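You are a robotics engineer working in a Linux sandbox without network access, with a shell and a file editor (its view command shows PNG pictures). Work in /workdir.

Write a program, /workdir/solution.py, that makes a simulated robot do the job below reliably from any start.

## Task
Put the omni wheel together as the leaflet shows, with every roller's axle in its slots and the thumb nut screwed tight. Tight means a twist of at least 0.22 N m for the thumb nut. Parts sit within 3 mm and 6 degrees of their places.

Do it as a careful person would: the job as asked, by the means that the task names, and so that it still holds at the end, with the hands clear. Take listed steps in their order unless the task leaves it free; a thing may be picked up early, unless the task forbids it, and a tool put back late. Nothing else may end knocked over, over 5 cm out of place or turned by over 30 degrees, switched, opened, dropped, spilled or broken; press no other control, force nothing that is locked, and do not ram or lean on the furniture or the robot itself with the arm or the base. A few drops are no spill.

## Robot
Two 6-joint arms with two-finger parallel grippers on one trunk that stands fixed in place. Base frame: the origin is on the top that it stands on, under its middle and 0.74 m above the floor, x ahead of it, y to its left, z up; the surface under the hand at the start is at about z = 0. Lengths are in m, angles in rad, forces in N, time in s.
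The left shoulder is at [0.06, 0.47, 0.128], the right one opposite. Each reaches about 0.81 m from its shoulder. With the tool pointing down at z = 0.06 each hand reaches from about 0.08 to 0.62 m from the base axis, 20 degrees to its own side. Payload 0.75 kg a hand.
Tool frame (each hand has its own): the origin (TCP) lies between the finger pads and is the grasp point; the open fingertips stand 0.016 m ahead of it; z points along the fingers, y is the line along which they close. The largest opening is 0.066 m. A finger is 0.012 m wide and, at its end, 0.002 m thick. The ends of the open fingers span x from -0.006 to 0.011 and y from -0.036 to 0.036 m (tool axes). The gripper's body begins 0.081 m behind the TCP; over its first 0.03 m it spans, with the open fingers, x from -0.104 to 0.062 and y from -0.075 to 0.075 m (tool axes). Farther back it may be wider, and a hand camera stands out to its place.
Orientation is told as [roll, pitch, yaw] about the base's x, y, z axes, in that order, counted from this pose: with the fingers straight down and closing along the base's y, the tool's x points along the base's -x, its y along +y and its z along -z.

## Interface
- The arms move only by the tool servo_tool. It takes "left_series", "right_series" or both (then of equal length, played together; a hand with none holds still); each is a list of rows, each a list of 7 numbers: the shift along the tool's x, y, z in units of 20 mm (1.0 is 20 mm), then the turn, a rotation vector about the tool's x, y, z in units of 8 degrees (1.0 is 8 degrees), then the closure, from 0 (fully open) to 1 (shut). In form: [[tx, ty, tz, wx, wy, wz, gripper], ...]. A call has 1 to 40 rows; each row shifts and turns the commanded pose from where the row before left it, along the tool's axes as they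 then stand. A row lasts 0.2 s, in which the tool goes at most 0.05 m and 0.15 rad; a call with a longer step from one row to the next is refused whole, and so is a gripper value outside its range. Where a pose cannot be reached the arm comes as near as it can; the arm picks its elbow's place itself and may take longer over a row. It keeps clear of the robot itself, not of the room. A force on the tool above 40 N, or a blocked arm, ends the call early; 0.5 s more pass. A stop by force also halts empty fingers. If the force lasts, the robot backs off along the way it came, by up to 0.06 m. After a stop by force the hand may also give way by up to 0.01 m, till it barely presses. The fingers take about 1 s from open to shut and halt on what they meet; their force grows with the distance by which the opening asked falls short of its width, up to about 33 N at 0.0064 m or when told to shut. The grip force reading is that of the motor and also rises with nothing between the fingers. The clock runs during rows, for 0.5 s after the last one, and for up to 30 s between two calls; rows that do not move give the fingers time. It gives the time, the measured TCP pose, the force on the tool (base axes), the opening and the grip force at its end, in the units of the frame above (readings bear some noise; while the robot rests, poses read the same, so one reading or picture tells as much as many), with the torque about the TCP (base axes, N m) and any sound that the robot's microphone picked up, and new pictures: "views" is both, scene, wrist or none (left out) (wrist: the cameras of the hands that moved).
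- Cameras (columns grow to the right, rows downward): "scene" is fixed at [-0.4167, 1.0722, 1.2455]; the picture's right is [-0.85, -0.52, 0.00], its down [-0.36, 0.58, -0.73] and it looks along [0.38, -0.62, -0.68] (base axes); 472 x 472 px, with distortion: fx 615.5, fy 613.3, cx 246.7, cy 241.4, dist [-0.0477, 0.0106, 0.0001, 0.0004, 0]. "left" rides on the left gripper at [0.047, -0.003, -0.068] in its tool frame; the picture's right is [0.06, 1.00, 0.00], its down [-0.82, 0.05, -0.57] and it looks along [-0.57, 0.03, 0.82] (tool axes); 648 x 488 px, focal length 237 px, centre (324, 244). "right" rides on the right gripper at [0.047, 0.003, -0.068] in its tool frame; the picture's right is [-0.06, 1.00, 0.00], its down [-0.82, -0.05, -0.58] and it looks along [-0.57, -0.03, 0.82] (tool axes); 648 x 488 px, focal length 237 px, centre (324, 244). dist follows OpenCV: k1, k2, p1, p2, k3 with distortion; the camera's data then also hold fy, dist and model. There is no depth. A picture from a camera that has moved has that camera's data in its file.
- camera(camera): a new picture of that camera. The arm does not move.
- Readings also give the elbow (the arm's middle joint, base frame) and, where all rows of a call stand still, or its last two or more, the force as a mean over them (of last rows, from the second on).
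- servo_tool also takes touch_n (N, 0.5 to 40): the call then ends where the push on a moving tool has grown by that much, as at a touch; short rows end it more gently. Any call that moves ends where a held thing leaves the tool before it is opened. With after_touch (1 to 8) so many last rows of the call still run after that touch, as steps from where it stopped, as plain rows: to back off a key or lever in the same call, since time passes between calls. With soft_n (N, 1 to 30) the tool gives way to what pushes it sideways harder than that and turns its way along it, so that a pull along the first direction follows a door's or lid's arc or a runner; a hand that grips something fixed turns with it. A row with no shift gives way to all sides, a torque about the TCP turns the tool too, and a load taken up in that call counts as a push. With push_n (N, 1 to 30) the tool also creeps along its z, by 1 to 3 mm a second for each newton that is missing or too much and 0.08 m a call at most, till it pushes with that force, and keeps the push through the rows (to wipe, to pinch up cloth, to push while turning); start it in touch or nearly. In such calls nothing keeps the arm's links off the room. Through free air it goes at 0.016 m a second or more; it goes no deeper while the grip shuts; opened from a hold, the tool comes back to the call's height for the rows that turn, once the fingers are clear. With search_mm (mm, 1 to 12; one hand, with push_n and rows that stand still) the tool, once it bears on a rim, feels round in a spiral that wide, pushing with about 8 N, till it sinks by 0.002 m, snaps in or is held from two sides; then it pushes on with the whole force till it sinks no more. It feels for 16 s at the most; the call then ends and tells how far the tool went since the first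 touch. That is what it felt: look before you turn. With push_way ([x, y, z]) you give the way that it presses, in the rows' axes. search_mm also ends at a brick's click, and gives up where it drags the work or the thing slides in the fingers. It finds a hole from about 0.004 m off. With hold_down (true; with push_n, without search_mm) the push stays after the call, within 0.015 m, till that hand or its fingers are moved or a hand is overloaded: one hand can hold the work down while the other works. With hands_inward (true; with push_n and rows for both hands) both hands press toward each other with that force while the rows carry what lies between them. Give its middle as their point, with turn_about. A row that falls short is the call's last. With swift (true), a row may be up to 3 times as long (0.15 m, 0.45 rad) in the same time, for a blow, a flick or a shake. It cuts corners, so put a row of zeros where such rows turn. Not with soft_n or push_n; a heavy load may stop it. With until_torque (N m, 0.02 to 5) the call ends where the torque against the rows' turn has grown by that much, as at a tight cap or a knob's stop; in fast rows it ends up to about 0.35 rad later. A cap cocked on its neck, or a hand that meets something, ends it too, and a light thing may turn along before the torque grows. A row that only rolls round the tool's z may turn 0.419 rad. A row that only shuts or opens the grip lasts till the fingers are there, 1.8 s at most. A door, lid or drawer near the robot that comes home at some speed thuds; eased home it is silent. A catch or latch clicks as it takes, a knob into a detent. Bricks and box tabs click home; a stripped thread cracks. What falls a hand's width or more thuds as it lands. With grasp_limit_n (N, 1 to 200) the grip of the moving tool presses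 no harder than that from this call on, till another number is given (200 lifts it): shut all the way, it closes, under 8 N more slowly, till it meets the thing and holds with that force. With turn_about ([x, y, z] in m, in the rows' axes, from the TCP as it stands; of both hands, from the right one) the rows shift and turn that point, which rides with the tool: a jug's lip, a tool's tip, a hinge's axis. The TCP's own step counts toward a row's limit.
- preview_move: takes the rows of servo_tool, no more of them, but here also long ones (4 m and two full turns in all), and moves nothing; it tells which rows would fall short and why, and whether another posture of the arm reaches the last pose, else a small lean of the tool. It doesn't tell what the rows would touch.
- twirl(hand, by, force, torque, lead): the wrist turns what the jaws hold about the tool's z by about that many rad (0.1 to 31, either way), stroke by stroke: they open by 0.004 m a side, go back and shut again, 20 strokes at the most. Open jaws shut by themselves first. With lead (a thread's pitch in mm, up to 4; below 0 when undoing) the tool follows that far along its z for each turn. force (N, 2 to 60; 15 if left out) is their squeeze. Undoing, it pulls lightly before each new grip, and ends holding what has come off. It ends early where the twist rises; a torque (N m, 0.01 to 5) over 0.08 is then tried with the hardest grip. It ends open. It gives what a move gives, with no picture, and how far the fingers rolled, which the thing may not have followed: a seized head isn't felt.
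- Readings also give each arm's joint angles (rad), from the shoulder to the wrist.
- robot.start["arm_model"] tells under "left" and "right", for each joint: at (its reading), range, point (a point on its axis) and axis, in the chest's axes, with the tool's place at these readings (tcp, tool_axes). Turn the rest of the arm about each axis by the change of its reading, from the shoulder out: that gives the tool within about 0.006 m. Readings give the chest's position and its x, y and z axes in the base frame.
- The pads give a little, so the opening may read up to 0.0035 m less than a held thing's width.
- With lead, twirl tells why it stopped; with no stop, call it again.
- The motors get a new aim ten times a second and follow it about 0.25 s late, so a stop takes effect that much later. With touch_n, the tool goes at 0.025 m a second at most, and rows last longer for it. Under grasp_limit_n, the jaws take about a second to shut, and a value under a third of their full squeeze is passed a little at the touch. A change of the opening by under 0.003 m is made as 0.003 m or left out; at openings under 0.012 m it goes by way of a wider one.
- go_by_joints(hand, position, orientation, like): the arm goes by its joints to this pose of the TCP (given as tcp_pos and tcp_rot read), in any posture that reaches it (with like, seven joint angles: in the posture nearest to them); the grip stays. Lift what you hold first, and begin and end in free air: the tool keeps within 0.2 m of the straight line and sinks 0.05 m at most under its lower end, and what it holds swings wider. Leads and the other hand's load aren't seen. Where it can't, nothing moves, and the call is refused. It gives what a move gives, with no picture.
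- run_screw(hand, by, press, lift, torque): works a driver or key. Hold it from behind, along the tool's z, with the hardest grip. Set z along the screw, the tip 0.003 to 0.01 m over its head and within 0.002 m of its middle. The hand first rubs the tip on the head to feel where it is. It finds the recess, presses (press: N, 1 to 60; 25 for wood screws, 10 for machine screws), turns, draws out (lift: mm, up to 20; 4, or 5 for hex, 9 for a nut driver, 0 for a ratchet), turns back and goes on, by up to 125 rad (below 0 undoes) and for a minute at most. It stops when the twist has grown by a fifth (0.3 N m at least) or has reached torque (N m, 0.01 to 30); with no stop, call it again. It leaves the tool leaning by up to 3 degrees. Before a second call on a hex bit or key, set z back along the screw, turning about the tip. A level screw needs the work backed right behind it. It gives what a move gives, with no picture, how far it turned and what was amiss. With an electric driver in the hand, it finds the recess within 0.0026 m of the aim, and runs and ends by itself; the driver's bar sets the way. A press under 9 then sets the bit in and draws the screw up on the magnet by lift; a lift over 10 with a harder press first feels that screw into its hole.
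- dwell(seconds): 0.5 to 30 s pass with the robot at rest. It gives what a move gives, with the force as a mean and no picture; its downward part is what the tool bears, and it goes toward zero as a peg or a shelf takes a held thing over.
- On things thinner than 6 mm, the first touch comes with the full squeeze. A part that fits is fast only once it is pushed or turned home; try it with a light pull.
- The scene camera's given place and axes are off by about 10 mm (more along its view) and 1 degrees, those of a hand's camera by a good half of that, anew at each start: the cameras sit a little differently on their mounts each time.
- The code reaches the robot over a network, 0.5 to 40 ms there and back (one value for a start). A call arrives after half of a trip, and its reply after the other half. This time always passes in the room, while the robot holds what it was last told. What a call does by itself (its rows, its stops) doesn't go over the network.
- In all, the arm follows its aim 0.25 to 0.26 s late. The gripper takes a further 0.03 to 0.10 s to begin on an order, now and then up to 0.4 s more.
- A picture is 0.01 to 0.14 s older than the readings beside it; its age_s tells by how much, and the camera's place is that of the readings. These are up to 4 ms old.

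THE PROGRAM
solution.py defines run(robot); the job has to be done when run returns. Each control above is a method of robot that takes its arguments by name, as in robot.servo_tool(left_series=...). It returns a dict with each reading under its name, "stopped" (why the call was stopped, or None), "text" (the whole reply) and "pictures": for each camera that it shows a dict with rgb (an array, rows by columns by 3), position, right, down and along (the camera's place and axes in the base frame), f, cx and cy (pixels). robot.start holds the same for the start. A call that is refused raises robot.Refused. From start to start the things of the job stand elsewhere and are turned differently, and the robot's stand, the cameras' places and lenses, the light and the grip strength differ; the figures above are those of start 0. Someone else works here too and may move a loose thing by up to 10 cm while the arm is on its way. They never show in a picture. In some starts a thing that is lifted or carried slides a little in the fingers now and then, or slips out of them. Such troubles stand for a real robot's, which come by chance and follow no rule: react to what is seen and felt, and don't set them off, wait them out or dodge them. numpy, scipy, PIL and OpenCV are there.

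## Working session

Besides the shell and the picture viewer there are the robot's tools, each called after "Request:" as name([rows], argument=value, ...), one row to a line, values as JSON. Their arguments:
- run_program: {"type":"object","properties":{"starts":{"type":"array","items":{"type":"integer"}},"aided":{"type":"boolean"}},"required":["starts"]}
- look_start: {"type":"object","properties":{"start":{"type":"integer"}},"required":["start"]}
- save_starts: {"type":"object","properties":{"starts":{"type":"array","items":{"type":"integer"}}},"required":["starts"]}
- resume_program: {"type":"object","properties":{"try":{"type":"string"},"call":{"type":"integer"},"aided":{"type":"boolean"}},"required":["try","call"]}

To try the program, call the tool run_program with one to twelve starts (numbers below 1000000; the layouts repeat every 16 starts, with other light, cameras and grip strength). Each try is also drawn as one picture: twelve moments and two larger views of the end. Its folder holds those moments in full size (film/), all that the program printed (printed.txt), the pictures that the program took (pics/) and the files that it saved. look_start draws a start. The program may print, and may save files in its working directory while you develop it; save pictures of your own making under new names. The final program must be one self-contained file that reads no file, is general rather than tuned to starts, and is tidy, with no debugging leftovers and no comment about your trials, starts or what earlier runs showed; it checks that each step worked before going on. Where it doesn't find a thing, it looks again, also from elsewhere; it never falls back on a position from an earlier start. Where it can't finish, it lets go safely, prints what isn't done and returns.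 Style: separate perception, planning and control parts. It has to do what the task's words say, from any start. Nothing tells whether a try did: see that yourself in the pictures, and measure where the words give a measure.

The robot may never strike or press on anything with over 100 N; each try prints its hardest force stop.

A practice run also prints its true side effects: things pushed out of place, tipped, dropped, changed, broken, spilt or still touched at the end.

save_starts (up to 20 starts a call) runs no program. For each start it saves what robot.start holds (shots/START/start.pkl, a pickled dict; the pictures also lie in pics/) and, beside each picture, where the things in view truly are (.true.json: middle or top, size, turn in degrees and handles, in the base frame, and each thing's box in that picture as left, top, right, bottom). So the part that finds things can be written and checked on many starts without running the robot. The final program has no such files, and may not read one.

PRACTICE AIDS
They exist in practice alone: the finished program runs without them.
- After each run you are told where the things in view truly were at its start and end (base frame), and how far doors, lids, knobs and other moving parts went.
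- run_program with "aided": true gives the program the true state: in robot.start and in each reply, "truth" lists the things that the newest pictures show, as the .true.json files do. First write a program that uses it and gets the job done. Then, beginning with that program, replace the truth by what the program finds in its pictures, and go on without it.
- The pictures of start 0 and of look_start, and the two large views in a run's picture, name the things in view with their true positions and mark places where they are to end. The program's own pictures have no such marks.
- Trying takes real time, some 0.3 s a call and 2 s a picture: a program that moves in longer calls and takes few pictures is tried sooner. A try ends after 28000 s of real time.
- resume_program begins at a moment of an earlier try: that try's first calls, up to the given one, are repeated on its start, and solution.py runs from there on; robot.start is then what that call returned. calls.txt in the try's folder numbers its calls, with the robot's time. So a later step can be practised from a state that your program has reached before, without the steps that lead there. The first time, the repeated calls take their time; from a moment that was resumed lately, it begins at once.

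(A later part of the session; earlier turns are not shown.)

```bash
cd /workdir; cat src/c_perception.py
```

```text
# ======================================================================================
# Perception: one picture at a time
# ======================================================================================

WORK_AREA = (-80.0, 660.0, -600.0, 600.0)       # x from, x to, y from, y to
MAP_CELL = 3.0
LONG_REACH = (5, 4, 3, 2, 1.5, 1, 1)            # pixels within which a fit looks for edges, stage by stage


def sample(image, pixels):
    """Interpolated values of an image at pixel positions of any shape."""
    flat = pixels.reshape(-1, 2).astype(np.float32)
    grid = np.resize(flat, (-(-len(flat) // 1024), 1024, 2))
    values = cv2.remap(image, grid, None, cv2.INTER_LINEAR, borderMode=cv2.BORDER_CONSTANT)
    return values.reshape(-1, *image.shape[2:])[:len(flat)].reshape(pixels.shape[:-1] + image.shape[2:])


@dataclass
class Fit:
    pose: np.ndarray            # of the part in the camera's axes
    certainty: np.ndarray       # inverse covariance of its twist
    support: float              # share of its visible edge points that lie on an edge of the picture
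    count: int                  # how many do


class View:
    """A picture of a hand's camera, with the arm's state when it was taken."""

    def __init__(self, picture, joints, opening, eye, blocked=()):
        self.rgb, self.focal = picture["rgb"], picture["f"]
        self.centre = np.array([picture["cx"], picture["cy"]]) - 0.5
        self.joints, self.opening, self.eye = joints, opening, eye
        self.blocked = blocked      # further convex blocks, in the tool's axes, that are in the way

    @property
    def pose(self):
        return self.eye.pose(self.joints)

    def project(self, points):
        return points[..., :2] / np.maximum(points[..., 2:], 3.0) * self.focal + self.centre

    def pixels_of(self, points):
        """Where points of the base frame show."""
        return self.project(carry(inverse(self.pose), points))

    def point_at(self, pixel, height):
        """Where a pixel's ray meets a level plane."""
        pose = self.pose
        ray = pose[:3, :3] @ np.r_[(pixel - self.centre) / self.focal, 1]
        return pose[:3, 3] + ray * (height - pose[2, 3]) / min(ray[2], -1e-3)

    @cached_property
    def clear(self):
        """1 where the hand does not block the sight."""
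        mask = np.ones(self.rgb.shape[:2], np.uint8)
        fingers = [block for part in FINGER_BLOCKS for block in on_both_fingers(part, self.opening)]
        for block in (*fingers, *self.blocked):
            corners = self.project(carry(inverse(self.eye.mount), block))
            cv2.fillConvexPoly(mask, cv2.convexHull(np.round(corners).astype(np.int32)), 0)
        return cv2.erode(mask, np.ones((7, 7)), borderValue=0).astype(np.float32)

    @cached_property
    def image(self):
        """The picture, smoothed a little and brought to a common brightness."""
        level = np.percentile(self.rgb[:190:4, ::4, 1], 60)
        return cv2.GaussianBlur(self.rgb.astype(np.float32), (0, 0), 0.6) * np.float32(130 / max(level, 30))

    @cached_property
    def glare(self):
        """1 near overexposed spots, whose edges seem to lie farther out than they do."""
        return cv2.dilate((self.rgb.min(2) > 215).astype(np.float32), np.ones((7, 7)))

    @cached_property
    def tint(self):
        """Logarithms of red over green and of blue over green."""
        logs = np.log(cv2.GaussianBlur(self.rgb.astype(np.float32), (0, 0), 1.0) + 4)
        return logs[..., ::2] - logs[..., 1:2]

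    def coloured(self, name):
        """1 where the picture has the table's colour, or one that differs from it as a part's does."""
        red, blue = np.moveaxis(self.tint - self.eye.table_tint, -1, 0)
        if name == "table":
            mask = np.hypot(red, blue) < 0.19
        elif name == "orange":
            mask = (red > 0.72) & (blue < -0.3)
        elif name == "brass":
            mask = (red > 0.2) & (red < 0.65) & (blue < -0.6)
        else:
            mask = (blue > 0.45) & (blue - red > 0.5)
        return mask.astype(np.float32)

    @cached_property
    def orangeness(self):
        red, blue = np.moveaxis(self.tint - self.eye.table_tint, -1, 0)
        return (np.clip((red - 0.55) / 0.35, 0, 1) * np.clip((-blue - 0.1) / 0.3, 0, 1)).astype(np.float32)

    def orange_step(self, pixels, normals, depths=(2,)):
        """How much more orange the picture is inside an outline, at any of these depths, than just outside."""
        inside = np.max([sample(self.orangeness, pixels - depth * normals) for depth in depths], 0)
        return inside - sample(self.orangeness, pixels + 2 * normals)

    @cached_property
    def grain(self):
        """Edge direction of every pixel, as a vector of twice its angle; weak edges are short."""
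        gx, gy = (cv2.Sobel(self.image, -1, *order) / 8 for order in ((1, 0), (0, 1)))
        xx, yy, xy = (gx * gx).sum(2), (gy * gy).sum(2), (gx * gy).sum(2)
        return cv2.GaussianBlur(np.dstack([xx - yy, 2 * xy]) / (xx + yy + 80)[..., None], (0, 0), 1.3)

    def normals(self, pose, points, directions):
        """Pixels of edge points, the edges' outward normals, and the pixels that a millimetre of edge takes."""
        pixels = self.project(carry(pose, points))
        along = self.project(carry(pose, points + directions)) - pixels
        normals = unit(along)[..., ::-1] * [-1, 1]
        inward = ((pixels - self.project(pose[:3, 3])) * normals).sum(1) < 0
        return pixels, np.where(inward[:, None], -normals, normals), np.linalg.norm(along, axis=-1)

    def visible(self, shape, pose, cover=(), masked=True):
        """Which of a part's contour points show. The cover lists other shapes with their poses."""
        eye = inverse(pose)[:3, 3]
        points, directions = shape.contour(eye)
        pixels, _, length = self.normals(pose, points, directions)
        seen = (pixels > 4).all(1) & (pixels < np.array(self.rgb.shape[1::-1]) - 5).all(1)
        seen &= length * carry(pose, points)[:, 2] / self.focal > 0.2
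        if masked:
            seen &= sample(self.clear, pixels) > 0.5
        for other, where, grow in [(shape, pose, -0.3)] + [(*item, 1.0) for item in cover]:
            if seen.any():
                local = inverse(where)
                seen[seen] = ~other.hides(carry(local @ pose, points[seen]), local[:3, 3], grow)
        return seen

    def nearest_edges(self, pixels, normals, reach, orange):
        """Offset along each normal to the likeliest edge, or outline of something orange, and its strength."""
        offsets = np.arange(-1, 1.001, 1 / (2 * np.ceil(2.2 * reach + 1))) * np.ceil(2.2 * reach + 1)
        line = pixels[:, None] + normals[:, None] * offsets[:, None]
        beside = normals[:, None, ::-1] * [-1, 1]
        profile = sum(sample(self.image, line + k * beside) for k in (-1, 0, 1)) / 3
        slope = np.linalg.norm(profile[:, 2:] - profile[:, :-2], axis=2)
        before, here, after = slope[:, :-2], slope[:, 1:-1], slope[:, 2:]
        peak = (here > before) & (here >= after)
        place = offsets[2:-2] + peak * 0.25 * (before - after) / np.minimum(before - 2 * here + after, -1e-6)
        if orange:
            step = self.orange_step(line[:, 2:-2], normals[:, None], depths=(2, 4))
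            here = np.minimum(here, 40) * np.clip(2 * step - 0.4, 0, 1)
        best = np.arange(len(pixels)), (here * peak * np.exp(-0.5 * (place / reach) ** 2)).argmax(1)
        return place[best], (here * peak)[best]

    def fit(self, shape, start, spread, cover=(), masked=True, reaches=(3, 2, 1.3, 1, 1)):
        """Moves a part's pose until its edges lie on the picture's. The spread bounds it around the start."""
        pose, prior = start, np.diag(1 / np.asarray(spread, float) ** 2)
        for stage, reach in enumerate(reaches):
            if stage % 2 == 0:
                seen = self.visible(shape, pose, cover, masked)
            if seen.sum() < 12:
                return Fit(pose, np.zeros((6, 6)), 0.0, 0)
            points, directions = (part[seen] for part in shape.contour(inverse(pose)[:3, 3]))
            pixels, normals, _ = self.normals(pose, points, directions)
            offsets, strength = self.nearest_edges(pixels, normals, reach, shape.orange)
            targets = pixels + normals * offsets[:, None]
            trust = (strength > 5) * strength ** 2 / (strength ** 2 + 15 ** 2)
            for _ in range(3):
                placed = carry(pose, points)
                miss = ((targets - self.project(placed)) * normals).sum(1)
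                depth = np.maximum(placed[:, 2:], 3.0)
                pull = np.c_[normals, -(normals * placed[:, :2] / depth).sum(1)] * self.focal / depth @ pose[:3, :3]
                rows = np.c_[np.cross(points, pull), pull]
                weight = trust / (1 + (miss / (0.5 * reach)) ** 2) / 0.7 ** 2
                certainty = rows.T @ (rows * weight[:, None])
                pose = pose @ twisted(np.linalg.solve(
                    certainty + prior, rows.T @ (weight * miss) + prior @ twist_between(pose, start)))
        tolerance = np.maximum(0.6, (0.45 if shape.orange else 0.25) * self.focal / depth[:, 0])
        agree = (strength > 5) & (np.abs(miss) < tolerance + 0.8 * sample(self.glare, pixels))
        return Fit(pose, certainty, float(agree.mean()), int(agree.sum()))

    def firm_fit(self, shape, start, spread, cover=()):
        """A fit that is taken up again, with a longer reach, if it has come to rest beside the edges."""
        found = self.fit(shape, start, spread, cover)
        if not 0.25 < found.support < 0.8:
            return found
        return max(found, self.fit(shape, found.pose, spread, cover, reaches=LONG_REACH), key=lambda fit: fit.support)

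    def search(self, shape, poses, shifts, cover=()):
        """The pose whose edges agree best with the picture, of the given ones moved by each of the shifts."""
        best, best_score = poses[0], -np.inf
        for pose in poses:
            seen = np.flatnonzero(self.visible(shape, pose, cover))
            if len(seen) < 12:
                continue
            points, directions = (part[seen[::1 + len(seen) // 130]] for part in shape.contour(inverse(pose)[:3, 3]))
            normals = self.normals(pose, points, directions)[1]
            pixels = self.project(carry(pose, points) + shifts[:, None])
            if shape.orange:
                agreement = self.orange_step(pixels, normals)
            else:
                nx, ny = normals.T
                agreement = (sample(self.grain, pixels) * np.c_[nx * nx - ny * ny, 2 * nx * ny]).sum(2)
            score = agreement.sum(1) / (len(points) + 15)
            if score.max() > best_score:
                best, best_score = shift(*shifts[score.argmax()]) @ pose, score.max()
        return best

    def shifts_around(self, pose, sideways, deep):
        """A grid of shifts across and along the line of sight to a pose, in steps of about two pixels."""
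        sight, distance = unit(pose[:3, 3]), np.linalg.norm(pose[:3, 3])
        right = unit(np.cross([0, 1, 0], sight))
        step = max(2.2 * pose[2, 3] / self.focal, sideways / 9)
        across = np.arange(-np.ceil(sideways / step), np.ceil(sideways / step) + 1) * step
        along = np.linspace(-deep, deep, 1 + 2 * int(deep / (0.03 * distance) + 0.5)) * (deep > 0.015 * distance)
        return np.array(list(product(across, across, along))) @ np.array([right, np.cross(sight, right), sight])

    def from_above(self, mask, height):
        """A mask of the picture as a map of the work area on a level plane; rows are y, columns x."""
        x0, x1, y0, y1 = WORK_AREA
        plane = np.array([[MAP_CELL, 0, x0], [0, MAP_CELL, y0], [0, 0, height], [0, 0, 1]])
        lens = np.array([[self.focal, 0, self.centre[0]], [0, self.focal, self.centre[1]], [0, 0, 1]])
        mapping = lens @ (inverse(self.pose) @ plane)[:3]
        size = int((x1 - x0) / MAP_CELL), int((y1 - y0) / MAP_CELL)
        depth = mapping[2, 0] * np.arange(size[0]) + mapping[2, 1] * np.arange(size[1])[:, None] + mapping[2, 2]
        flags = cv2.INTER_LINEAR | cv2.WARP_INVERSE_MAP
        return cv2.warpPerspective(mask, mapping, size, flags=flags) * (depth > 20).astype(np.float32)

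    def outline_mask(self, points):
        """1 within the outline of these points of the base frame."""
        mask = np.zeros(self.rgb.shape[:2], np.float32)
        corners = np.clip(self.pixels_of(points), -2e4, 2e4)
        return cv2.fillConvexPoly(mask, cv2.convexHull(np.round(corners).astype(np.int32)), 1.0)


def find_mount(views):
    """The camera's true pose on its hand, from the open fingers in several pictures."""
    first, told = views[0], views[0].eye.mount
    mean = np.mean([view.rgb for view in views], 0)
    blend = View({"rgb": mean, "f": first.focal, "cx": first.centre[0] + 0.5, "cy": first.centre[1] + 0.5},
                 first.joints, first.opening, first.eye)
    points = np.vstack(on_both_fingers(FINGER_EDGES[:, :3], first.opening))
    directions = np.vstack(on_both_fingers(FINGER_EDGES[:, 3:], 0))
    along = blend.project(carry(inverse(told), points + directions)) - blend.project(carry(inverse(told), points))
    normals = unit(along)[:, ::-1] * [-1, 1] * np.r_[np.ones(36), -np.ones(30), -np.ones(36), np.ones(30)][:, None]
    grey = np.sqrt(cv2.GaussianBlur(mean.mean(2).astype(np.float32), (0, 0), 0.8) * 255)
    slope = np.dstack([cv2.Sobel(grey, -1, 1, 0), cv2.Sobel(grey, -1, 0, 1)]) / 8
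    slope = cv2.GaussianBlur(slope / (np.linalg.norm(slope, axis=2, keepdims=True) + 6), (0, 0), 2.5)
    across = np.arange(-15, 15.1, 1.25)
    shifts = np.array(list(product(across, across, np.arange(-27, 27.1, 1.8))))
    pixels = blend.project(carry(inverse(told), points[::3]).astype(np.float32) + shifts[:, None].astype(np.float32))
    start = shift(*shifts[(sample(slope, pixels) * normals[::3]).sum((1, 2)).argmax()]) @ inverse(told)
    fingers = Shape([np.c_[points, directions]], [prism(polygon(1, 3), 0, 1)])
    found = blend.fit(fingers, start, [0.02] * 3 + [10] * 3, masked=False, reaches=LONG_REACH)
    return inverse(found.pose) if found.support > 0.5 else told


def find_table_tint(views):
    """The commonest tint on the middle of the table."""
    grid = np.array(list(product(np.arange(100, 400, 6.0), np.arange(-350, 350, 6.0), [0])))
    tints = np.vstack([sample(view.tint, pixels)[sample(view.clear, pixels) > 0.5]
                       for view in views for pixels in [view.pixels_of(grid)]])
    middle = np.median(tints, 0)
    for _ in range(3):
        middle = np.median(tints[np.linalg.norm(tints - middle, axis=1) < 0.2], 0)
    return middle


def match_pattern(wanted, known, patterns, least=0.55):
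    """Places on a map where a pattern of +1 (wanted) and -1 (not wanted) fits: (score, x, y, pattern)."""
    signed = (2 * wanted - 1) * known
    scores = []
    for pattern in patterns:
        weight = pattern / np.where(pattern > 0, 2 * (pattern > 0).sum(), 2 * (pattern < 0).sum())
        weight = weight.astype(np.float32)
        seen = cv2.filter2D(known, -1, np.abs(weight), borderType=cv2.BORDER_CONSTANT)
        scores.append(cv2.filter2D(signed, -1, weight, borderType=cv2.BORDER_CONSTANT) / np.maximum(seen, 0.8))
    best = np.max(scores, 0)
    smooth = cv2.GaussianBlur(best, (0, 0), 1.0) + best
    peaks = np.argwhere((best > least) & (smooth == cv2.dilate(smooth, np.ones((15, 15)))))
    return sorted(((float(best[r, c]), WORK_AREA[0] + c * MAP_CELL, WORK_AREA[2] + r * MAP_CELL,
                    int(np.argmax([s[r, c] for s in scores]))) for r, c in peaks), reverse=True)


def polar_grid(radius):
    steps = np.arange(-np.ceil(radius / MAP_CELL), np.ceil(radius / MAP_CELL) + 1) * MAP_CELL
    x, y = np.meshgrid(steps, steps)
    return np.hypot(x, y), np.arctan2(y, x)


def star_pattern(yaw):
    radius, angle = polar_grid(84)
    from_pocket = np.abs(wrap(angle - yaw, STEP))
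    in_pocket = (radius * np.sin(from_pocket) < POCKET_HALF - 6) & (radius > CORE + 10)
    on_head = (radius * np.sin(from_pocket) > POCKET_HALF + 1) & (radius < RIM - 2)
    return (on_head | ((radius < CORE - 2) & (radius > 9))) * 1.0 - (in_pocket & (radius < 76)) - (
        (radius > 76) & (radius < 80))


def disc_pattern(inner, outer, clear_from, clear_to):
    radius = polar_grid(clear_to)[0]
    return ((radius >= inner) & (radius < outer)) * 1.0 - ((radius > clear_from) & (radius < clear_to))


def silhouette(view, name, on_table):
    """1 where a picture may show a star or the nut."""
    if name == "nut" and not on_table:
        return view.coloured("brass")
    if name == "blue":
        return np.maximum(view.coloured("blue"), view.coloured("orange"))
    others = ("table", "orange") if name == "nut" else ("table", "orange", "blue")
    return 1 - np.max([view.coloured(colour) for colour in others], 0)


def propose(views, ignored, name, base, on_table=True):
    """Scores and likely poses of a star or of the nut that stands at the given height, best first."""
    if name == "blue":
        height, patterns = 20, [disc_pattern(10, 60, 74, 84)]
    elif name == "nut":
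        height, patterns = 9, [disc_pattern(5 * on_table, 15, 25, 33)]
    else:
        height, patterns = 10, [star_pattern(k * STEP / 6) for k in range(6)]
    known = np.array([view.from_above(view.clear * (1 - mask), base + height) for view, mask in zip(views, ignored)])
    wanted = np.array([view.from_above(silhouette(view, name, on_table), base + height) for view in views])
    share, seen = (wanted * known).sum(0) / (known.sum(0) + 1e-6), np.minimum(known.sum(0) / min(len(views), 2), 1)
    peaks = match_pattern(share, seen, patterns, 0.45 if on_table else 0.2)
    return [(score, shift(x, y, base) @ turn(2, k * STEP / 6)) for score, x, y, k in peaks]


def tumbled(pose, most, step, spins):
    """A pose tilted all ways by up to an angle, in steps, and each of these turned by the spins (all in degrees)."""
    steps = np.arange(-(most // step), most // step + 1) * step * DEG
    tilts = [twisted(np.r_[x, y, 0, 0, 0, 0]) for x, y in product(steps, steps) if np.hypot(x, y) < (most + 1) * DEG]
    tilts = pose @ shift(z=10) @ np.array(tilts) @ shift(z=-10)
    return (tilts[:, None] @ turn(2, np.array(spins) * DEG)).reshape(-1, 4, 4)


def orange_spots(view, ignore):
    """Middles of orange spots that are about as large as a roller and wholly in sight."""
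    mask = cv2.morphologyEx((view.coloured("orange") * (1 - ignore)).astype(np.uint8), cv2.MORPH_OPEN, np.ones((3, 3)))
    count, _, stats, middles = cv2.connectedComponentsWithStats(mask)
    camera, spots = view.pose, []
    for k in range(1, count):
        point = view.point_at(middles[k], HOLDER_SEAT)
        sight = camera[:3, :3].T @ (point - camera[:3, 3])
        area = stats[k, cv2.CC_STAT_AREA] * sight[2] ** 3 / np.linalg.norm(sight) / view.focal ** 2
        inside = WORK_AREA[0] < point[0] < WORK_AREA[1] and WORK_AREA[2] < point[1] < WORK_AREA[3]
        if inside and 400 < area < 1500 and sample(view.clear, middles[k]) > 0.5:
            spots.append(middles[k])
    return spots


def orange_share(view, roller, cover=()):
    """How much of the open sight to a roller, given in the camera's axes, is orange."""
    points = carry(roller, [(x, y, z) for x, y in polygon(7, 4) for z in (-12, -6, 0, 6, 12)])
    towards = points - unit(points) * BARREL
    seen = sample(view.clear, view.project(points)) > 0.5
    for shape, pose in cover:
        seen &= ~shape.hides(carry(inverse(pose), towards), inverse(pose)[:3, 3], 0.0)
    return float(sample(view.coloured("orange"), view.project(points[seen])).mean()) if seen.sum() > 3 else 0.0


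def find_leaflet(views):
    """The leaflet's pose: the table must end along its foot and go on beside it."""
    lean = LEAFLET_DEPTH / 2 / LEAFLET_HEIGHT
    across = np.linspace(-1, 1, 12) * (LEAFLET_HALF - 12)
    board = [(lean * z, y, z) for y in across for z in (8, 30, 90)]
    table = [(x, y, 0) for y in across for x in (-12, -28)]
    table += [(x, side * (LEAFLET_HALF + gap), 0) for side in (-1, 1) for gap in (10, 28) for x in (-5, 0, 5)]
    points, sign = np.array(board + table), np.r_[-np.ones(len(board)) * 0.7, np.ones(len(table))]
    maps = [(2 * view.coloured("table") - 1) * view.clear for view in views]
    best, size = np.array([480.0, 0.0, 0.0]), np.array([160.0, 240.0, 36 * DEG])
    for _ in range(4):
        trials = best + size * np.array(list(product(*(np.linspace(-1, 1, n) for n in (17, 13, 13)))))
        poses = turn(2, trials[:, 2])
        poses[:, :2, 3] = trials[:, :2]
        placed = carry(poses, points)
        score = sum(sample(signed, view.pixels_of(placed)) @ sign for view, signed in zip(views, maps))
        best, size = trials[score.argmax()], size / 2.5
    return shift(*best[:2]) @ turn(2, best[2])
```

```bash
cd /workdir; cat src/d_world.py
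```

```text
# ======================================================================================
# Perception: what all the pictures add up to
# ======================================================================================

STARS = ("hub", "blue", "black")
MAST = ((0, 0, 50, 75), (-5, 0, 32, 900))                    # the robot's own, as pillars
ARM_FOOT = 100, 220                                          # radius and height of the pillar round a shoulder
FLAT = np.array([0.06, 0.06, 0.1, 10.0, 10.0, 10.0])        # spread of a star's fit around a rough guess
LOOSE = np.array([0.2, 0.2, 0.2, 12.0, 12.0, 12.0])         # the same for a part that has fallen


class Eye:
    """A hand's camera, and the errors between the joint angles read and the hand's true pose."""

    SPREAD = np.r_[np.array([1.2, 1.2, 1.2, 2.5, 2.5, 2.5]) * DEG,      # joint offsets
                   np.array([0.27, 0.27, 0.01]) * DEG, 3.5, 2.5, 1.6,   # seat of the arm on the trunk
                   np.array([0.1, 0.1, 0.2]) * DEG, 0.4, 0.5, 1.2]      # seat of the fingers on the wrist

    def __init__(self, arm, picture):
        self.shoulder = arm.shoulder
        axes = Rotation.from_matrix(np.c_[picture["right"], picture["down"], picture["along"]]).as_matrix()
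        self.mount = inverse(tool_pose(arm.shoulder, arm.joints)) @ pose_of(axes, 1000 * picture["position"])
        self.errors = np.r_[np.zeros(12), np.sign(arm.shoulder[1]) * 0.17 * DEG, 0, 0, 0.87, 0, 0]
        self.table_tint = np.zeros(2, np.float32)

    def base(self, errors):
        return shift(*self.shoulder) @ twisted(errors[6:12])

    def tool(self, joints, errors=None):
        """The fingers' true pose at these readings."""
        errors = self.errors if errors is None else errors
        return self.base(errors) @ tool_pose(np.zeros(3), joints + errors[:6]) @ twisted(errors[12:])

    def pose(self, joints, errors=None):
        return self.tool(joints, errors) @ self.mount

    def joints(self, tool):
        """The readings at which the fingers truly have this pose."""
        wanted = inverse(self.base(self.errors)) @ tool @ inverse(twisted(self.errors[12:]))
        return joints_for(np.zeros(3), wanted) - self.errors[:6]

    def coaxial(self, tool):
        """The finger pose near the given one in which the wrist rolls about the given one's z axis."""
        return tool @ twisted(self.errors[12:] * [1, 1, 0, 1, 0, 0])


class Calibration:
    """A Kalman filter over both arms' errors and the places of the stars, which stand level."""

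    FLOOR = np.array([0.06 * DEG] * 3 + [0.2] * 3) ** 2
    UNKNOWN = np.array([60.0, 60.0, 0.5]) ** 2

    def __init__(self, eyes):
        self.eyes, self.size = eyes, len(Eye.SPREAD)
        self.places = np.zeros((len(STARS), 3))
        self.covariance = np.diag(np.r_[np.tile(Eye.SPREAD ** 2, len(eyes)), np.tile(self.UNKNOWN, len(STARS))])

    def place_rows(self, name):
        return len(self.eyes) * self.size + 3 * STARS.index(name) + np.arange(3)

    def loosen(self, name, variance):
        rows = self.place_rows(name)
        self.covariance[rows, rows] += variance

    def relax(self):
        """Lets the arms' errors drift a little."""
        rows = np.arange(len(self.eyes) * self.size)
        self.covariance[rows, rows] += np.tile(Eye.SPREAD / 15, len(self.eyes)) ** 2

    def restart(self, name, pose):
        self.places[STARS.index(name)] = *pose[:2, 3], heading(pose[:, 0])
        self.loosen(name, self.UNKNOWN)

    def pose(self, name, base):
        x, y, yaw = self.places[STARS.index(name)]
        return shift(x, y, base) @ turn(2, yaw)

    def update(self, view, name, base, found):
        """Takes in a star's fit. Returns False, changing nothing, if it disagrees with what is known."""
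        used = np.r_[self.eyes.index(view.eye) * self.size + np.arange(self.size), self.place_rows(name)]
        before = np.r_[np.concatenate([eye.errors for eye in self.eyes]), self.places.ravel()]

        def miss(values):
            star = shift(*values[-3:-1], base) @ turn(2, values[-1])
            return twist_between(found.pose, inverse(view.eye.pose(view.joints, values[:-3])) @ star)

        noise = np.linalg.inv(found.certainty + np.diag(1 / (10 * FLAT) ** 2)) + np.diag(self.FLOOR)
        state = before
        for _ in range(2):
            here = miss(state[used])
            rows = np.zeros((6, len(before)))
            rows[:, used] = np.array([miss(state[used] + 1e-5 * step) - here for step in np.eye(len(used))]).T / 1e-5
            surprise = rows @ (state - before) - here
            inverse_spread = np.linalg.inv(rows @ self.covariance @ rows.T + noise)
            gain = self.covariance @ rows.T @ inverse_spread
            state = before + gain @ surprise
        if surprise @ inverse_spread @ surprise > 30:
            return False
        self.covariance = self.covariance - gain @ rows @ self.covariance
        self.covariance = (self.covariance + self.covariance.T) / 2
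        for k, eye in enumerate(self.eyes):
            eye.errors = state[k * self.size:(k + 1) * self.size]
        self.places = state[len(self.eyes) * self.size:].reshape(-1, 3)
        return True


@dataclass
class Load:
    """A part in a hand, with its pose in the tool's axes."""
    name: str
    pose: np.ndarray
    setbacks: int = 0


class World:
    """What is known of the table: the leaflet, the loose parts and the wheel as it grows."""

    def __init__(self, eyes):
        self.calibration = Calibration(eyes)
        self.leaflet = None
        self.nut = None
        self.fallen = {}                    # poses of stars, or the nut, that do not lie flat on the table
        self.rollers = []                   # sites of the loose ones
        self.holder_seats = []
        self.placed = set()                 # stars whose place is known
        self.stack = ["hub"]                # what is on the wheel, from the bottom
        self.filled = {"hub": set(), "blue": set()}
        self.doubted = set()                # filled pockets of the top star that want a close look
        self.tight = False
        self.shunned = []                   # sides and tool poses with which something went wrong

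    # ---- the wheel

    @property
    def top(self):
        return [name for name in self.stack if name in STARS][-1]

    def base(self, name):
        return ON_HUB[name][2, 3] if name in self.stack else 0.0

    def pose(self, name):
        return self.fallen.get(name, self.nut if name == "nut" else self.calibration.pose(name, self.base(name)))

    def knows(self, name):
        """Whether such a part is known to lie somewhere."""
        return {"nut": self.nut is not None, "roller": bool(self.rollers)}.get(name, name in self.placed)

    def hub_under(self, top_pose):
        return top_pose @ inverse(ON_HUB[self.top])

    @property
    def wheel(self):
        """The hub's pose, if it is known."""
        return self.hub_under(self.pose(self.top)) if self.top in self.placed else None

    def wheel_parts(self, hub, but=None):
        """Shapes and poses of what is on a hub."""
        parts = [(SHAPES[name], hub @ ON_HUB[name]) for name in self.stack if name != but]
        return parts + [(SHAPES["roller"], hub @ ON_HUB[name] @ seat(name, pocket) @ LYING)
                        for name, pockets in self.filled.items() for pocket in pockets if (name, pocket) != but]

    def due(self):
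        """The part that goes on next, or None."""
        if len(self.filled.get(self.top, range(5))) < 5:
            return "roller"
        return next((name for name in ON_HUB if name not in self.stack), None)

    def empty_pockets(self):
        return 10 - sum(map(len, self.filled.values()))

    def left_to_do(self):
        rollers = self.empty_pockets() + len(self.doubted)
        steps = [f"seat {rollers} roller(s)"] * (rollers > 0)
        steps += [f"mount the {name} plate" for name in STARS if name not in self.stack]
        return steps + ["put on the nut"] * ("nut" not in self.stack) + ["tighten the nut"] * (not self.tight)

    def touched(self, name):
        self.calibration.loosen(name, np.array([3.0, 3.0, 4 * DEG]) ** 2)

    def add(self, name, pose):
        """Notes that a plate or the nut is on the wheel."""
        self.fallen.pop(name, None)
        self.doubted.clear()
        if name in STARS:
            self.placed.discard(self.top)
            self.calibration.restart(name, pose)
            self.placed.add(name)
        self.stack.append(name)

    def is_in_place(self, name, pose):
        """Whether a part that fell has slid onto the wheel just as if it had been put there."""
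        height = pose[2, 3] - ON_HUB[name][2, 3]
        centred = self.wheel is None or apart(pose, self.wheel) < 5
        seated = slant(pose) < 4 * DEG and -3 < height < 3 + THREAD_START * (name == "nut")
        return name == self.due() and centred and seated

    def take(self, name, pose):
        """Notes that a part has left the table."""
        if name == "roller":
            del self.rollers[np.argmin([apart(site, pose) for site in self.rollers])]
        elif name == "nut":
            self.nut = None
        else:
            self.placed.discard(self.top if name == "hub" else name)

    def lay(self, name, pose):
        """Notes that a part has been put on the table."""
        self.fallen.pop(name, None)
        if name == "roller":
            self.rollers.append(site_of(pose))
        elif name == "nut":
            self.nut = pose
        else:
            name, pose = (self.top, pose @ ON_HUB[self.top]) if name == "hub" else (name, pose)
            self.calibration.restart(name, pose)
            self.placed.add(name)

    def pillars(self, wheel, holders=True):
        """Upright cylinders (x, y, radius, height) round everything but the leaflet, with the wheel as given."""
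        rows = [*MAST] + [(*eye.shoulder[:2], *ARM_FOOT) for eye in self.calibration.eyes]
        rows += [(*site[:2, 3], 25, site[2, 3] + BARREL) for site in self.rollers]
        rows += [(*place, 38, 24) for place in self.holder_seats if holders]
        rows += [(*self.pose(name)[:2, 3], RIM + 2, HEIGHT[name]) for name in self.placed - {self.top}]
        rows += [(*pose[:2, 3], RIM + 20, STUD_TOP) for pose in self.fallen.values()]
        if self.nut is not None:
            rows.append((*self.nut[:2, 3], NUT_RADIUS, self.nut[2, 3] + NUT_TOP))
        if wheel is not None:
            rows += [(*wheel[:2, 3], RIM + 2, 30 if self.top == "hub" else 60), (*wheel[:2, 3], POST_RADIUS, STUD_TOP)]
        return np.array(rows, float)

    # ---- parts that are about where they should be

    def sight_star(self, view, name, load=None, stray=8.0, least=0.58):
        """A star's pose as this picture shows it, if at least this share of its edges shows, or None."""
        shape, guess = SHAPES[name], inverse(view.pose) @ self.pose(name)
        in_hand = [(SHAPES[load.name], inverse(view.eye.mount) @ load.pose)] if load else []

        def cover(pose):
            return in_hand + (self.wheel_parts(self.hub_under(pose), but=name) if name in self.stack else [])

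        swing = 35 if name == self.top and "nut" in self.stack else 10
        turned = guess @ turn(2, np.arange(-swing, swing + 1, 5) * DEG)
        start = view.search(shape, turned, view.shifts_around(guess, stray, stray), cover(guess))
        found = view.firm_fit(shape, start, FLAT, cover(start))
        note("star", name, found)
        if found.support < least or found.count < 70:
            return None
        if not self.calibration.update(view, name, self.base(name), found):
            self.calibration.loosen(name, np.array([10.0, 10.0, 10 * DEG]) ** 2)
            note("moved", name)
            if not self.calibration.update(view, name, self.base(name), found):
                note("rejected", name)
                return None
        return view.pose @ found.pose

    def sight_roller(self, view, site, cover=(), stray=12.0, swings=(0, -8, 8, -16, 16)):
        """The site of a roller near the given one as this picture shows it, or None."""
        camera = inverse(view.pose)
        cover = [(shape, camera @ pose) for shape, pose in cover]
        turned = camera @ site @ turn(2, np.array(swings) * DEG) @ LYING
        start = view.search(SHAPES["roller"], turned, view.shifts_around(turned[0], stray, stray), cover)
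        found = view.fit(SHAPES["roller"], start, [0.12, 0.12, 0.01, 8, 8, 8], cover)
        note("roller", "", found)
        if found.support < 0.6 or found.count < 25 or orange_share(view, found.pose, cover) < 0.6:
            return None
        return site_of(view.pose @ found.pose)

    @staticmethod
    def sight_nut(view, pose, least):
        """The pose of the nut near the given one, if at least this share of its edges shows, or None."""
        turned = inverse(view.pose) @ pose @ turn(2, np.array([0, 10, 20]) * DEG)
        start = view.search(SHAPES["nut"], turned, view.shifts_around(turned[0], 12, 12))
        found = view.fit(SHAPES["nut"], start, [0.03, 0.03, 0.2, 10, 10, 10])
        note("nut", "", found)
        return view.pose @ found.pose if found.support > least and found.count > 35 else None

    def sight_started_nut(self, view, hub):
        """The pose of the nut on the stud, in the axes of its final place, or None."""
        place = inverse(view.pose) @ hub @ ON_HUB["nut"]
        turned = place @ turn(2, np.arange(0, 30, 6) * DEG)
        start = view.search(SHAPES["nut"], turned, np.outer(np.arange(-1, 14, 0.5), place[:3, 2]))
        found = view.fit(SHAPES["nut"], start, [0.01, 0.01, 0.2, 0.3, 0.3, 3])
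        note("started nut", "", found)
        return inverse(place) @ found.pose if found.support > 0.52 and found.count > 30 else None

    @staticmethod
    def sight_fallen(view, name, guesses):
        """The pose of a fallen part that is about like one of the guesses, and how many edge points agree."""
        shape, turned = SHAPES[name], inverse(view.pose) @ guesses
        found = view.firm_fit(shape, view.search(shape, turned, view.shifts_around(turned[0], 12, 12)), LOOSE)
        note("fallen", name, found)
        if found.support < 0.66 or found.count < (35 if name == "nut" else 90):
            return None, 0
        return view.pose @ found.pose, found.count

    def sight_load(self, view, load):
        """The pose in the tool's axes of a part in the hand, which may have slid between the pads, or None."""
        shape, camera, pivot = SHAPES[load.name], inverse(view.eye.mount), shift(2, 0, 9)
        spread = [0.1, 0.1, 0.01 if load.name == "roller" else 0.1, 5, 5, 5]
        slides = np.array(list(product(np.arange(-6, 6.1, 1), [0], np.arange(-3, 9.1, 1)))) @ camera[:3, :3].T
        spins = turn(2, np.array([0] if load.name == "roller" else [0, -3, 3, -7, 7]) * DEG)
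        best = view.fit(shape, camera @ load.pose, spread)
        merit = best.support
        for swing in np.array([0, -5, 5, -11, 11, -18, 18]) * DEG:
            if merit > 0.78:
                break
            swung = camera @ pivot @ turn(1, swing) @ inverse(pivot) @ load.pose
            found = view.fit(shape, view.search(shape, swung @ spins, slides), spread)
            if found.support - 0.3 * abs(swing) > merit:
                best, merit = found, found.support - 0.3 * abs(swing)
        note("load", load.name, best)
        if best.support <= (0.46 if shape.orange else 0.55) or best.count < 20:
            return None
        return view.eye.mount @ best.pose

    # ---- parts that may be anywhere

    def masked_out(self, view, wheel=False):
        """1 where the picture shows the leaflet or, if asked, the wheel."""
        mask = view.outline_mask(carry(self.leaflet, [
            (x, y, z) for x, z in ((-6, 0), (LEAFLET_DEPTH / 2, LEAFLET_HEIGHT), (LEAFLET_DEPTH, 0))
            for y in (-LEAFLET_HALF - 6, LEAFLET_HALF + 6)]))
        if wheel and self.top in self.placed:
            height = self.base(self.top) + HEIGHT[self.top]
            mask = np.maximum(mask, view.outline_mask(carry(self.wheel, prism(polygon(RIM + 4, 15), 0, height))))
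        return mask

    def locate_star(self, views, name):
        shape, base, best, best_support = SHAPES[name], self.base(name), None, 0.74
        angles = np.arange(8) * STEP / 8 if name == "blue" else np.array([0, -6, 6]) * DEG
        for view in views:
            for _, guess in propose([view], [self.masked_out(view)], name, base)[:3]:
                turned = inverse(view.pose) @ guess @ turn(2, angles)
                start = view.search(shape, turned, view.shifts_around(turned[0], 12, 20))
                cover = self.wheel_parts(self.hub_under(start), but=name) if name in self.stack[1:] else []
                found = view.firm_fit(shape, start, FLAT, cover)
                pose = view.pose @ found.pose
                if found.support > best_support and found.count > 150 and not self.is_other(name, pose):
                    best, best_support = pose, found.support
        self.placed.discard(name)
        if best is not None:
            self.calibration.restart(name, best)
            unused = views
            for least in (0.86, 0.66):      # the clearest pictures first, so that they can overrule the others
                unused = [view for view in unused if self.sight_star(view, name, stray=35.0, least=least) is None]
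            if len(unused) < len(views):
                self.placed.add(name)

    def count_rollers(self, views, in_hand):
        """Casts doubt on those pockets of the wheel's top that do not look as they should."""
        def share(view, pocket):
            camera = inverse(view.pose)
            cover = [(SHAPES["hub"], camera @ self.wheel)]
            return orange_share(view, camera @ self.pose(self.top) @ seat(self.top, pocket) @ LYING, cover)

        steep = sorted(views, key=lambda view: apart(view.pose, self.wheel))[:4]
        orange = {k for k in range(5) if max(share(view, k) for view in steep) > 0.7}
        numberings = [{(pocket + k) % 5 for pocket in self.filled[self.top]} for k in range(5)]
        filled = max(numberings, key=lambda pockets: len(pockets & orange))
        if len(self.rollers) + in_hand.count("roller") >= self.empty_pockets():
            orange &= filled
        self.doubted = orange | filled if self.doubted else orange ^ filled
        self.filled[self.top] = orange | filled

    def locate_fallen(self, views, name):
        """Looks for a star or the nut that lies tilted or on something; two pictures must agree on it."""
        ignored, most = [self.masked_out(view) for view in views], 0
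        guesses = [item for base in range(0, 81, 16) for item in propose(views, ignored, name, base, on_table=False)]
        guesses = [guess for _, guess in sorted(guesses, key=lambda item: -item[0]) if not self.is_other(name, guess)]
        tilts = (60, 15, (0, 15)) if name == "nut" else (30, 10, range(0, 72, 9) if name == "blue" else (0, -7, 7))
        for _ in range(3):
            if not guesses or most:
                break
            guess = guesses[0]
            guesses = [other for other in guesses if apart(other, guess) > 30]
            middle = carry(guess, [[0, 0, 10]])
            near = sorted((view for view in views if sample(view.clear, view.pixels_of(middle)) > 0.5),
                          key=lambda view: np.linalg.norm(view.pose[:3, 3] - middle))[:6]
            for view in near:
                pose, _ = self.sight_fallen(view, name, tumbled(guess, *tilts))
                if pose is not None and not self.is_other(name, pose):
                    counts = [self.sight_fallen(other, name, pose[None])[1] for other in near]
                    if np.count_nonzero(counts) > 1 and sum(counts) > most:
                        self.fallen[name], most = pose, sum(counts)

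    def is_other(self, name, pose):
        """Whether what looks like a grey star at this pose is the other grey star."""
        twin = {"hub": "black", "black": "hub"}.get(name)
        return twin in self.placed and apart(pose, self.pose(twin)) < 15

    def locate_nut(self, views):
        self.nut, nearest = None, np.inf
        for view in views:
            for _, guess in propose([view], [self.masked_out(view, wheel=True)], "nut", 0.0)[:3]:
                pose = self.sight_nut(view, guess, least=0.68)
                if pose is None or any(apart(pose, self.pose(name)) < RIM for name in self.placed):
                    continue
                distance = np.linalg.norm(pose[:3, 3] - view.pose[:3, 3])
                if abs(pose[2, 3]) < 0.05 * distance and distance < nearest:
                    middle = view.point_at(view.pixels_of(carry(pose, [[0, 0, 9]]))[0], 9)
                    self.nut, nearest = shift(*middle[:2]) @ turn(2, heading(pose[:, 0])), distance

    def locate_rollers(self, views):
        spots = [(view, view.point_at(pixel, HOLDER_SEAT))
                 for view in views for pixel in orange_spots(view, self.masked_out(view, wheel=True))]
        self.rollers = []
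        for view, point in sorted(spots, key=lambda spot: np.linalg.norm(spot[1] - spot[0].pose[:3, 3])):
            if all(apart(shift(*point), site) > 24 for site in self.rollers):
                site = self.sight_roller(view, shift(*point), stray=4.0, swings=np.arange(0, 180, 15))
                if site is not None:
                    middle = view.point_at(view.pixels_of(site[None, :3, 3])[0], HOLDER_SEAT)
                    self.rollers.append(shift(*middle) @ turn(2, heading(site[:, 0])))
        self.holder_seats += [site[:2, 3] for site in self.rollers
                              if all(np.linalg.norm(site[:2, 3] - place) > 20 for place in self.holder_seats)]

    def survey(self, views, in_hand=()):
        """Finds all that is loose or on top of the wheel. Returns the names of what it misses."""
        if self.leaflet is None:
            self.leaflet = find_leaflet(views)
        self.calibration.relax()
        self.fallen = {}
        for name in STARS:
            if (name == self.top or name not in self.stack) and name not in in_hand:
                self.locate_star(views, name)
        self.leaflet = find_leaflet(views)
        self.locate_rollers(views)
        if self.top in self.placed and self.top in self.filled:
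            self.count_rollers(views, in_hand)
        if "nut" not in in_hand:
            self.locate_nut(views)
        if self.nut is not None and "nut" in self.stack:
            self.stack.remove("nut")
        wanted = [self.top] + [name for name in ON_HUB if name not in self.stack]
        wanted += ["roller"] * self.empty_pockets()
        for name in (*self.placed, *in_hand, *["nut"] * (self.nut is not None), *["roller"] * len(self.rollers)):
            if name in wanted:
                wanted.remove(name)
        return wanted
```

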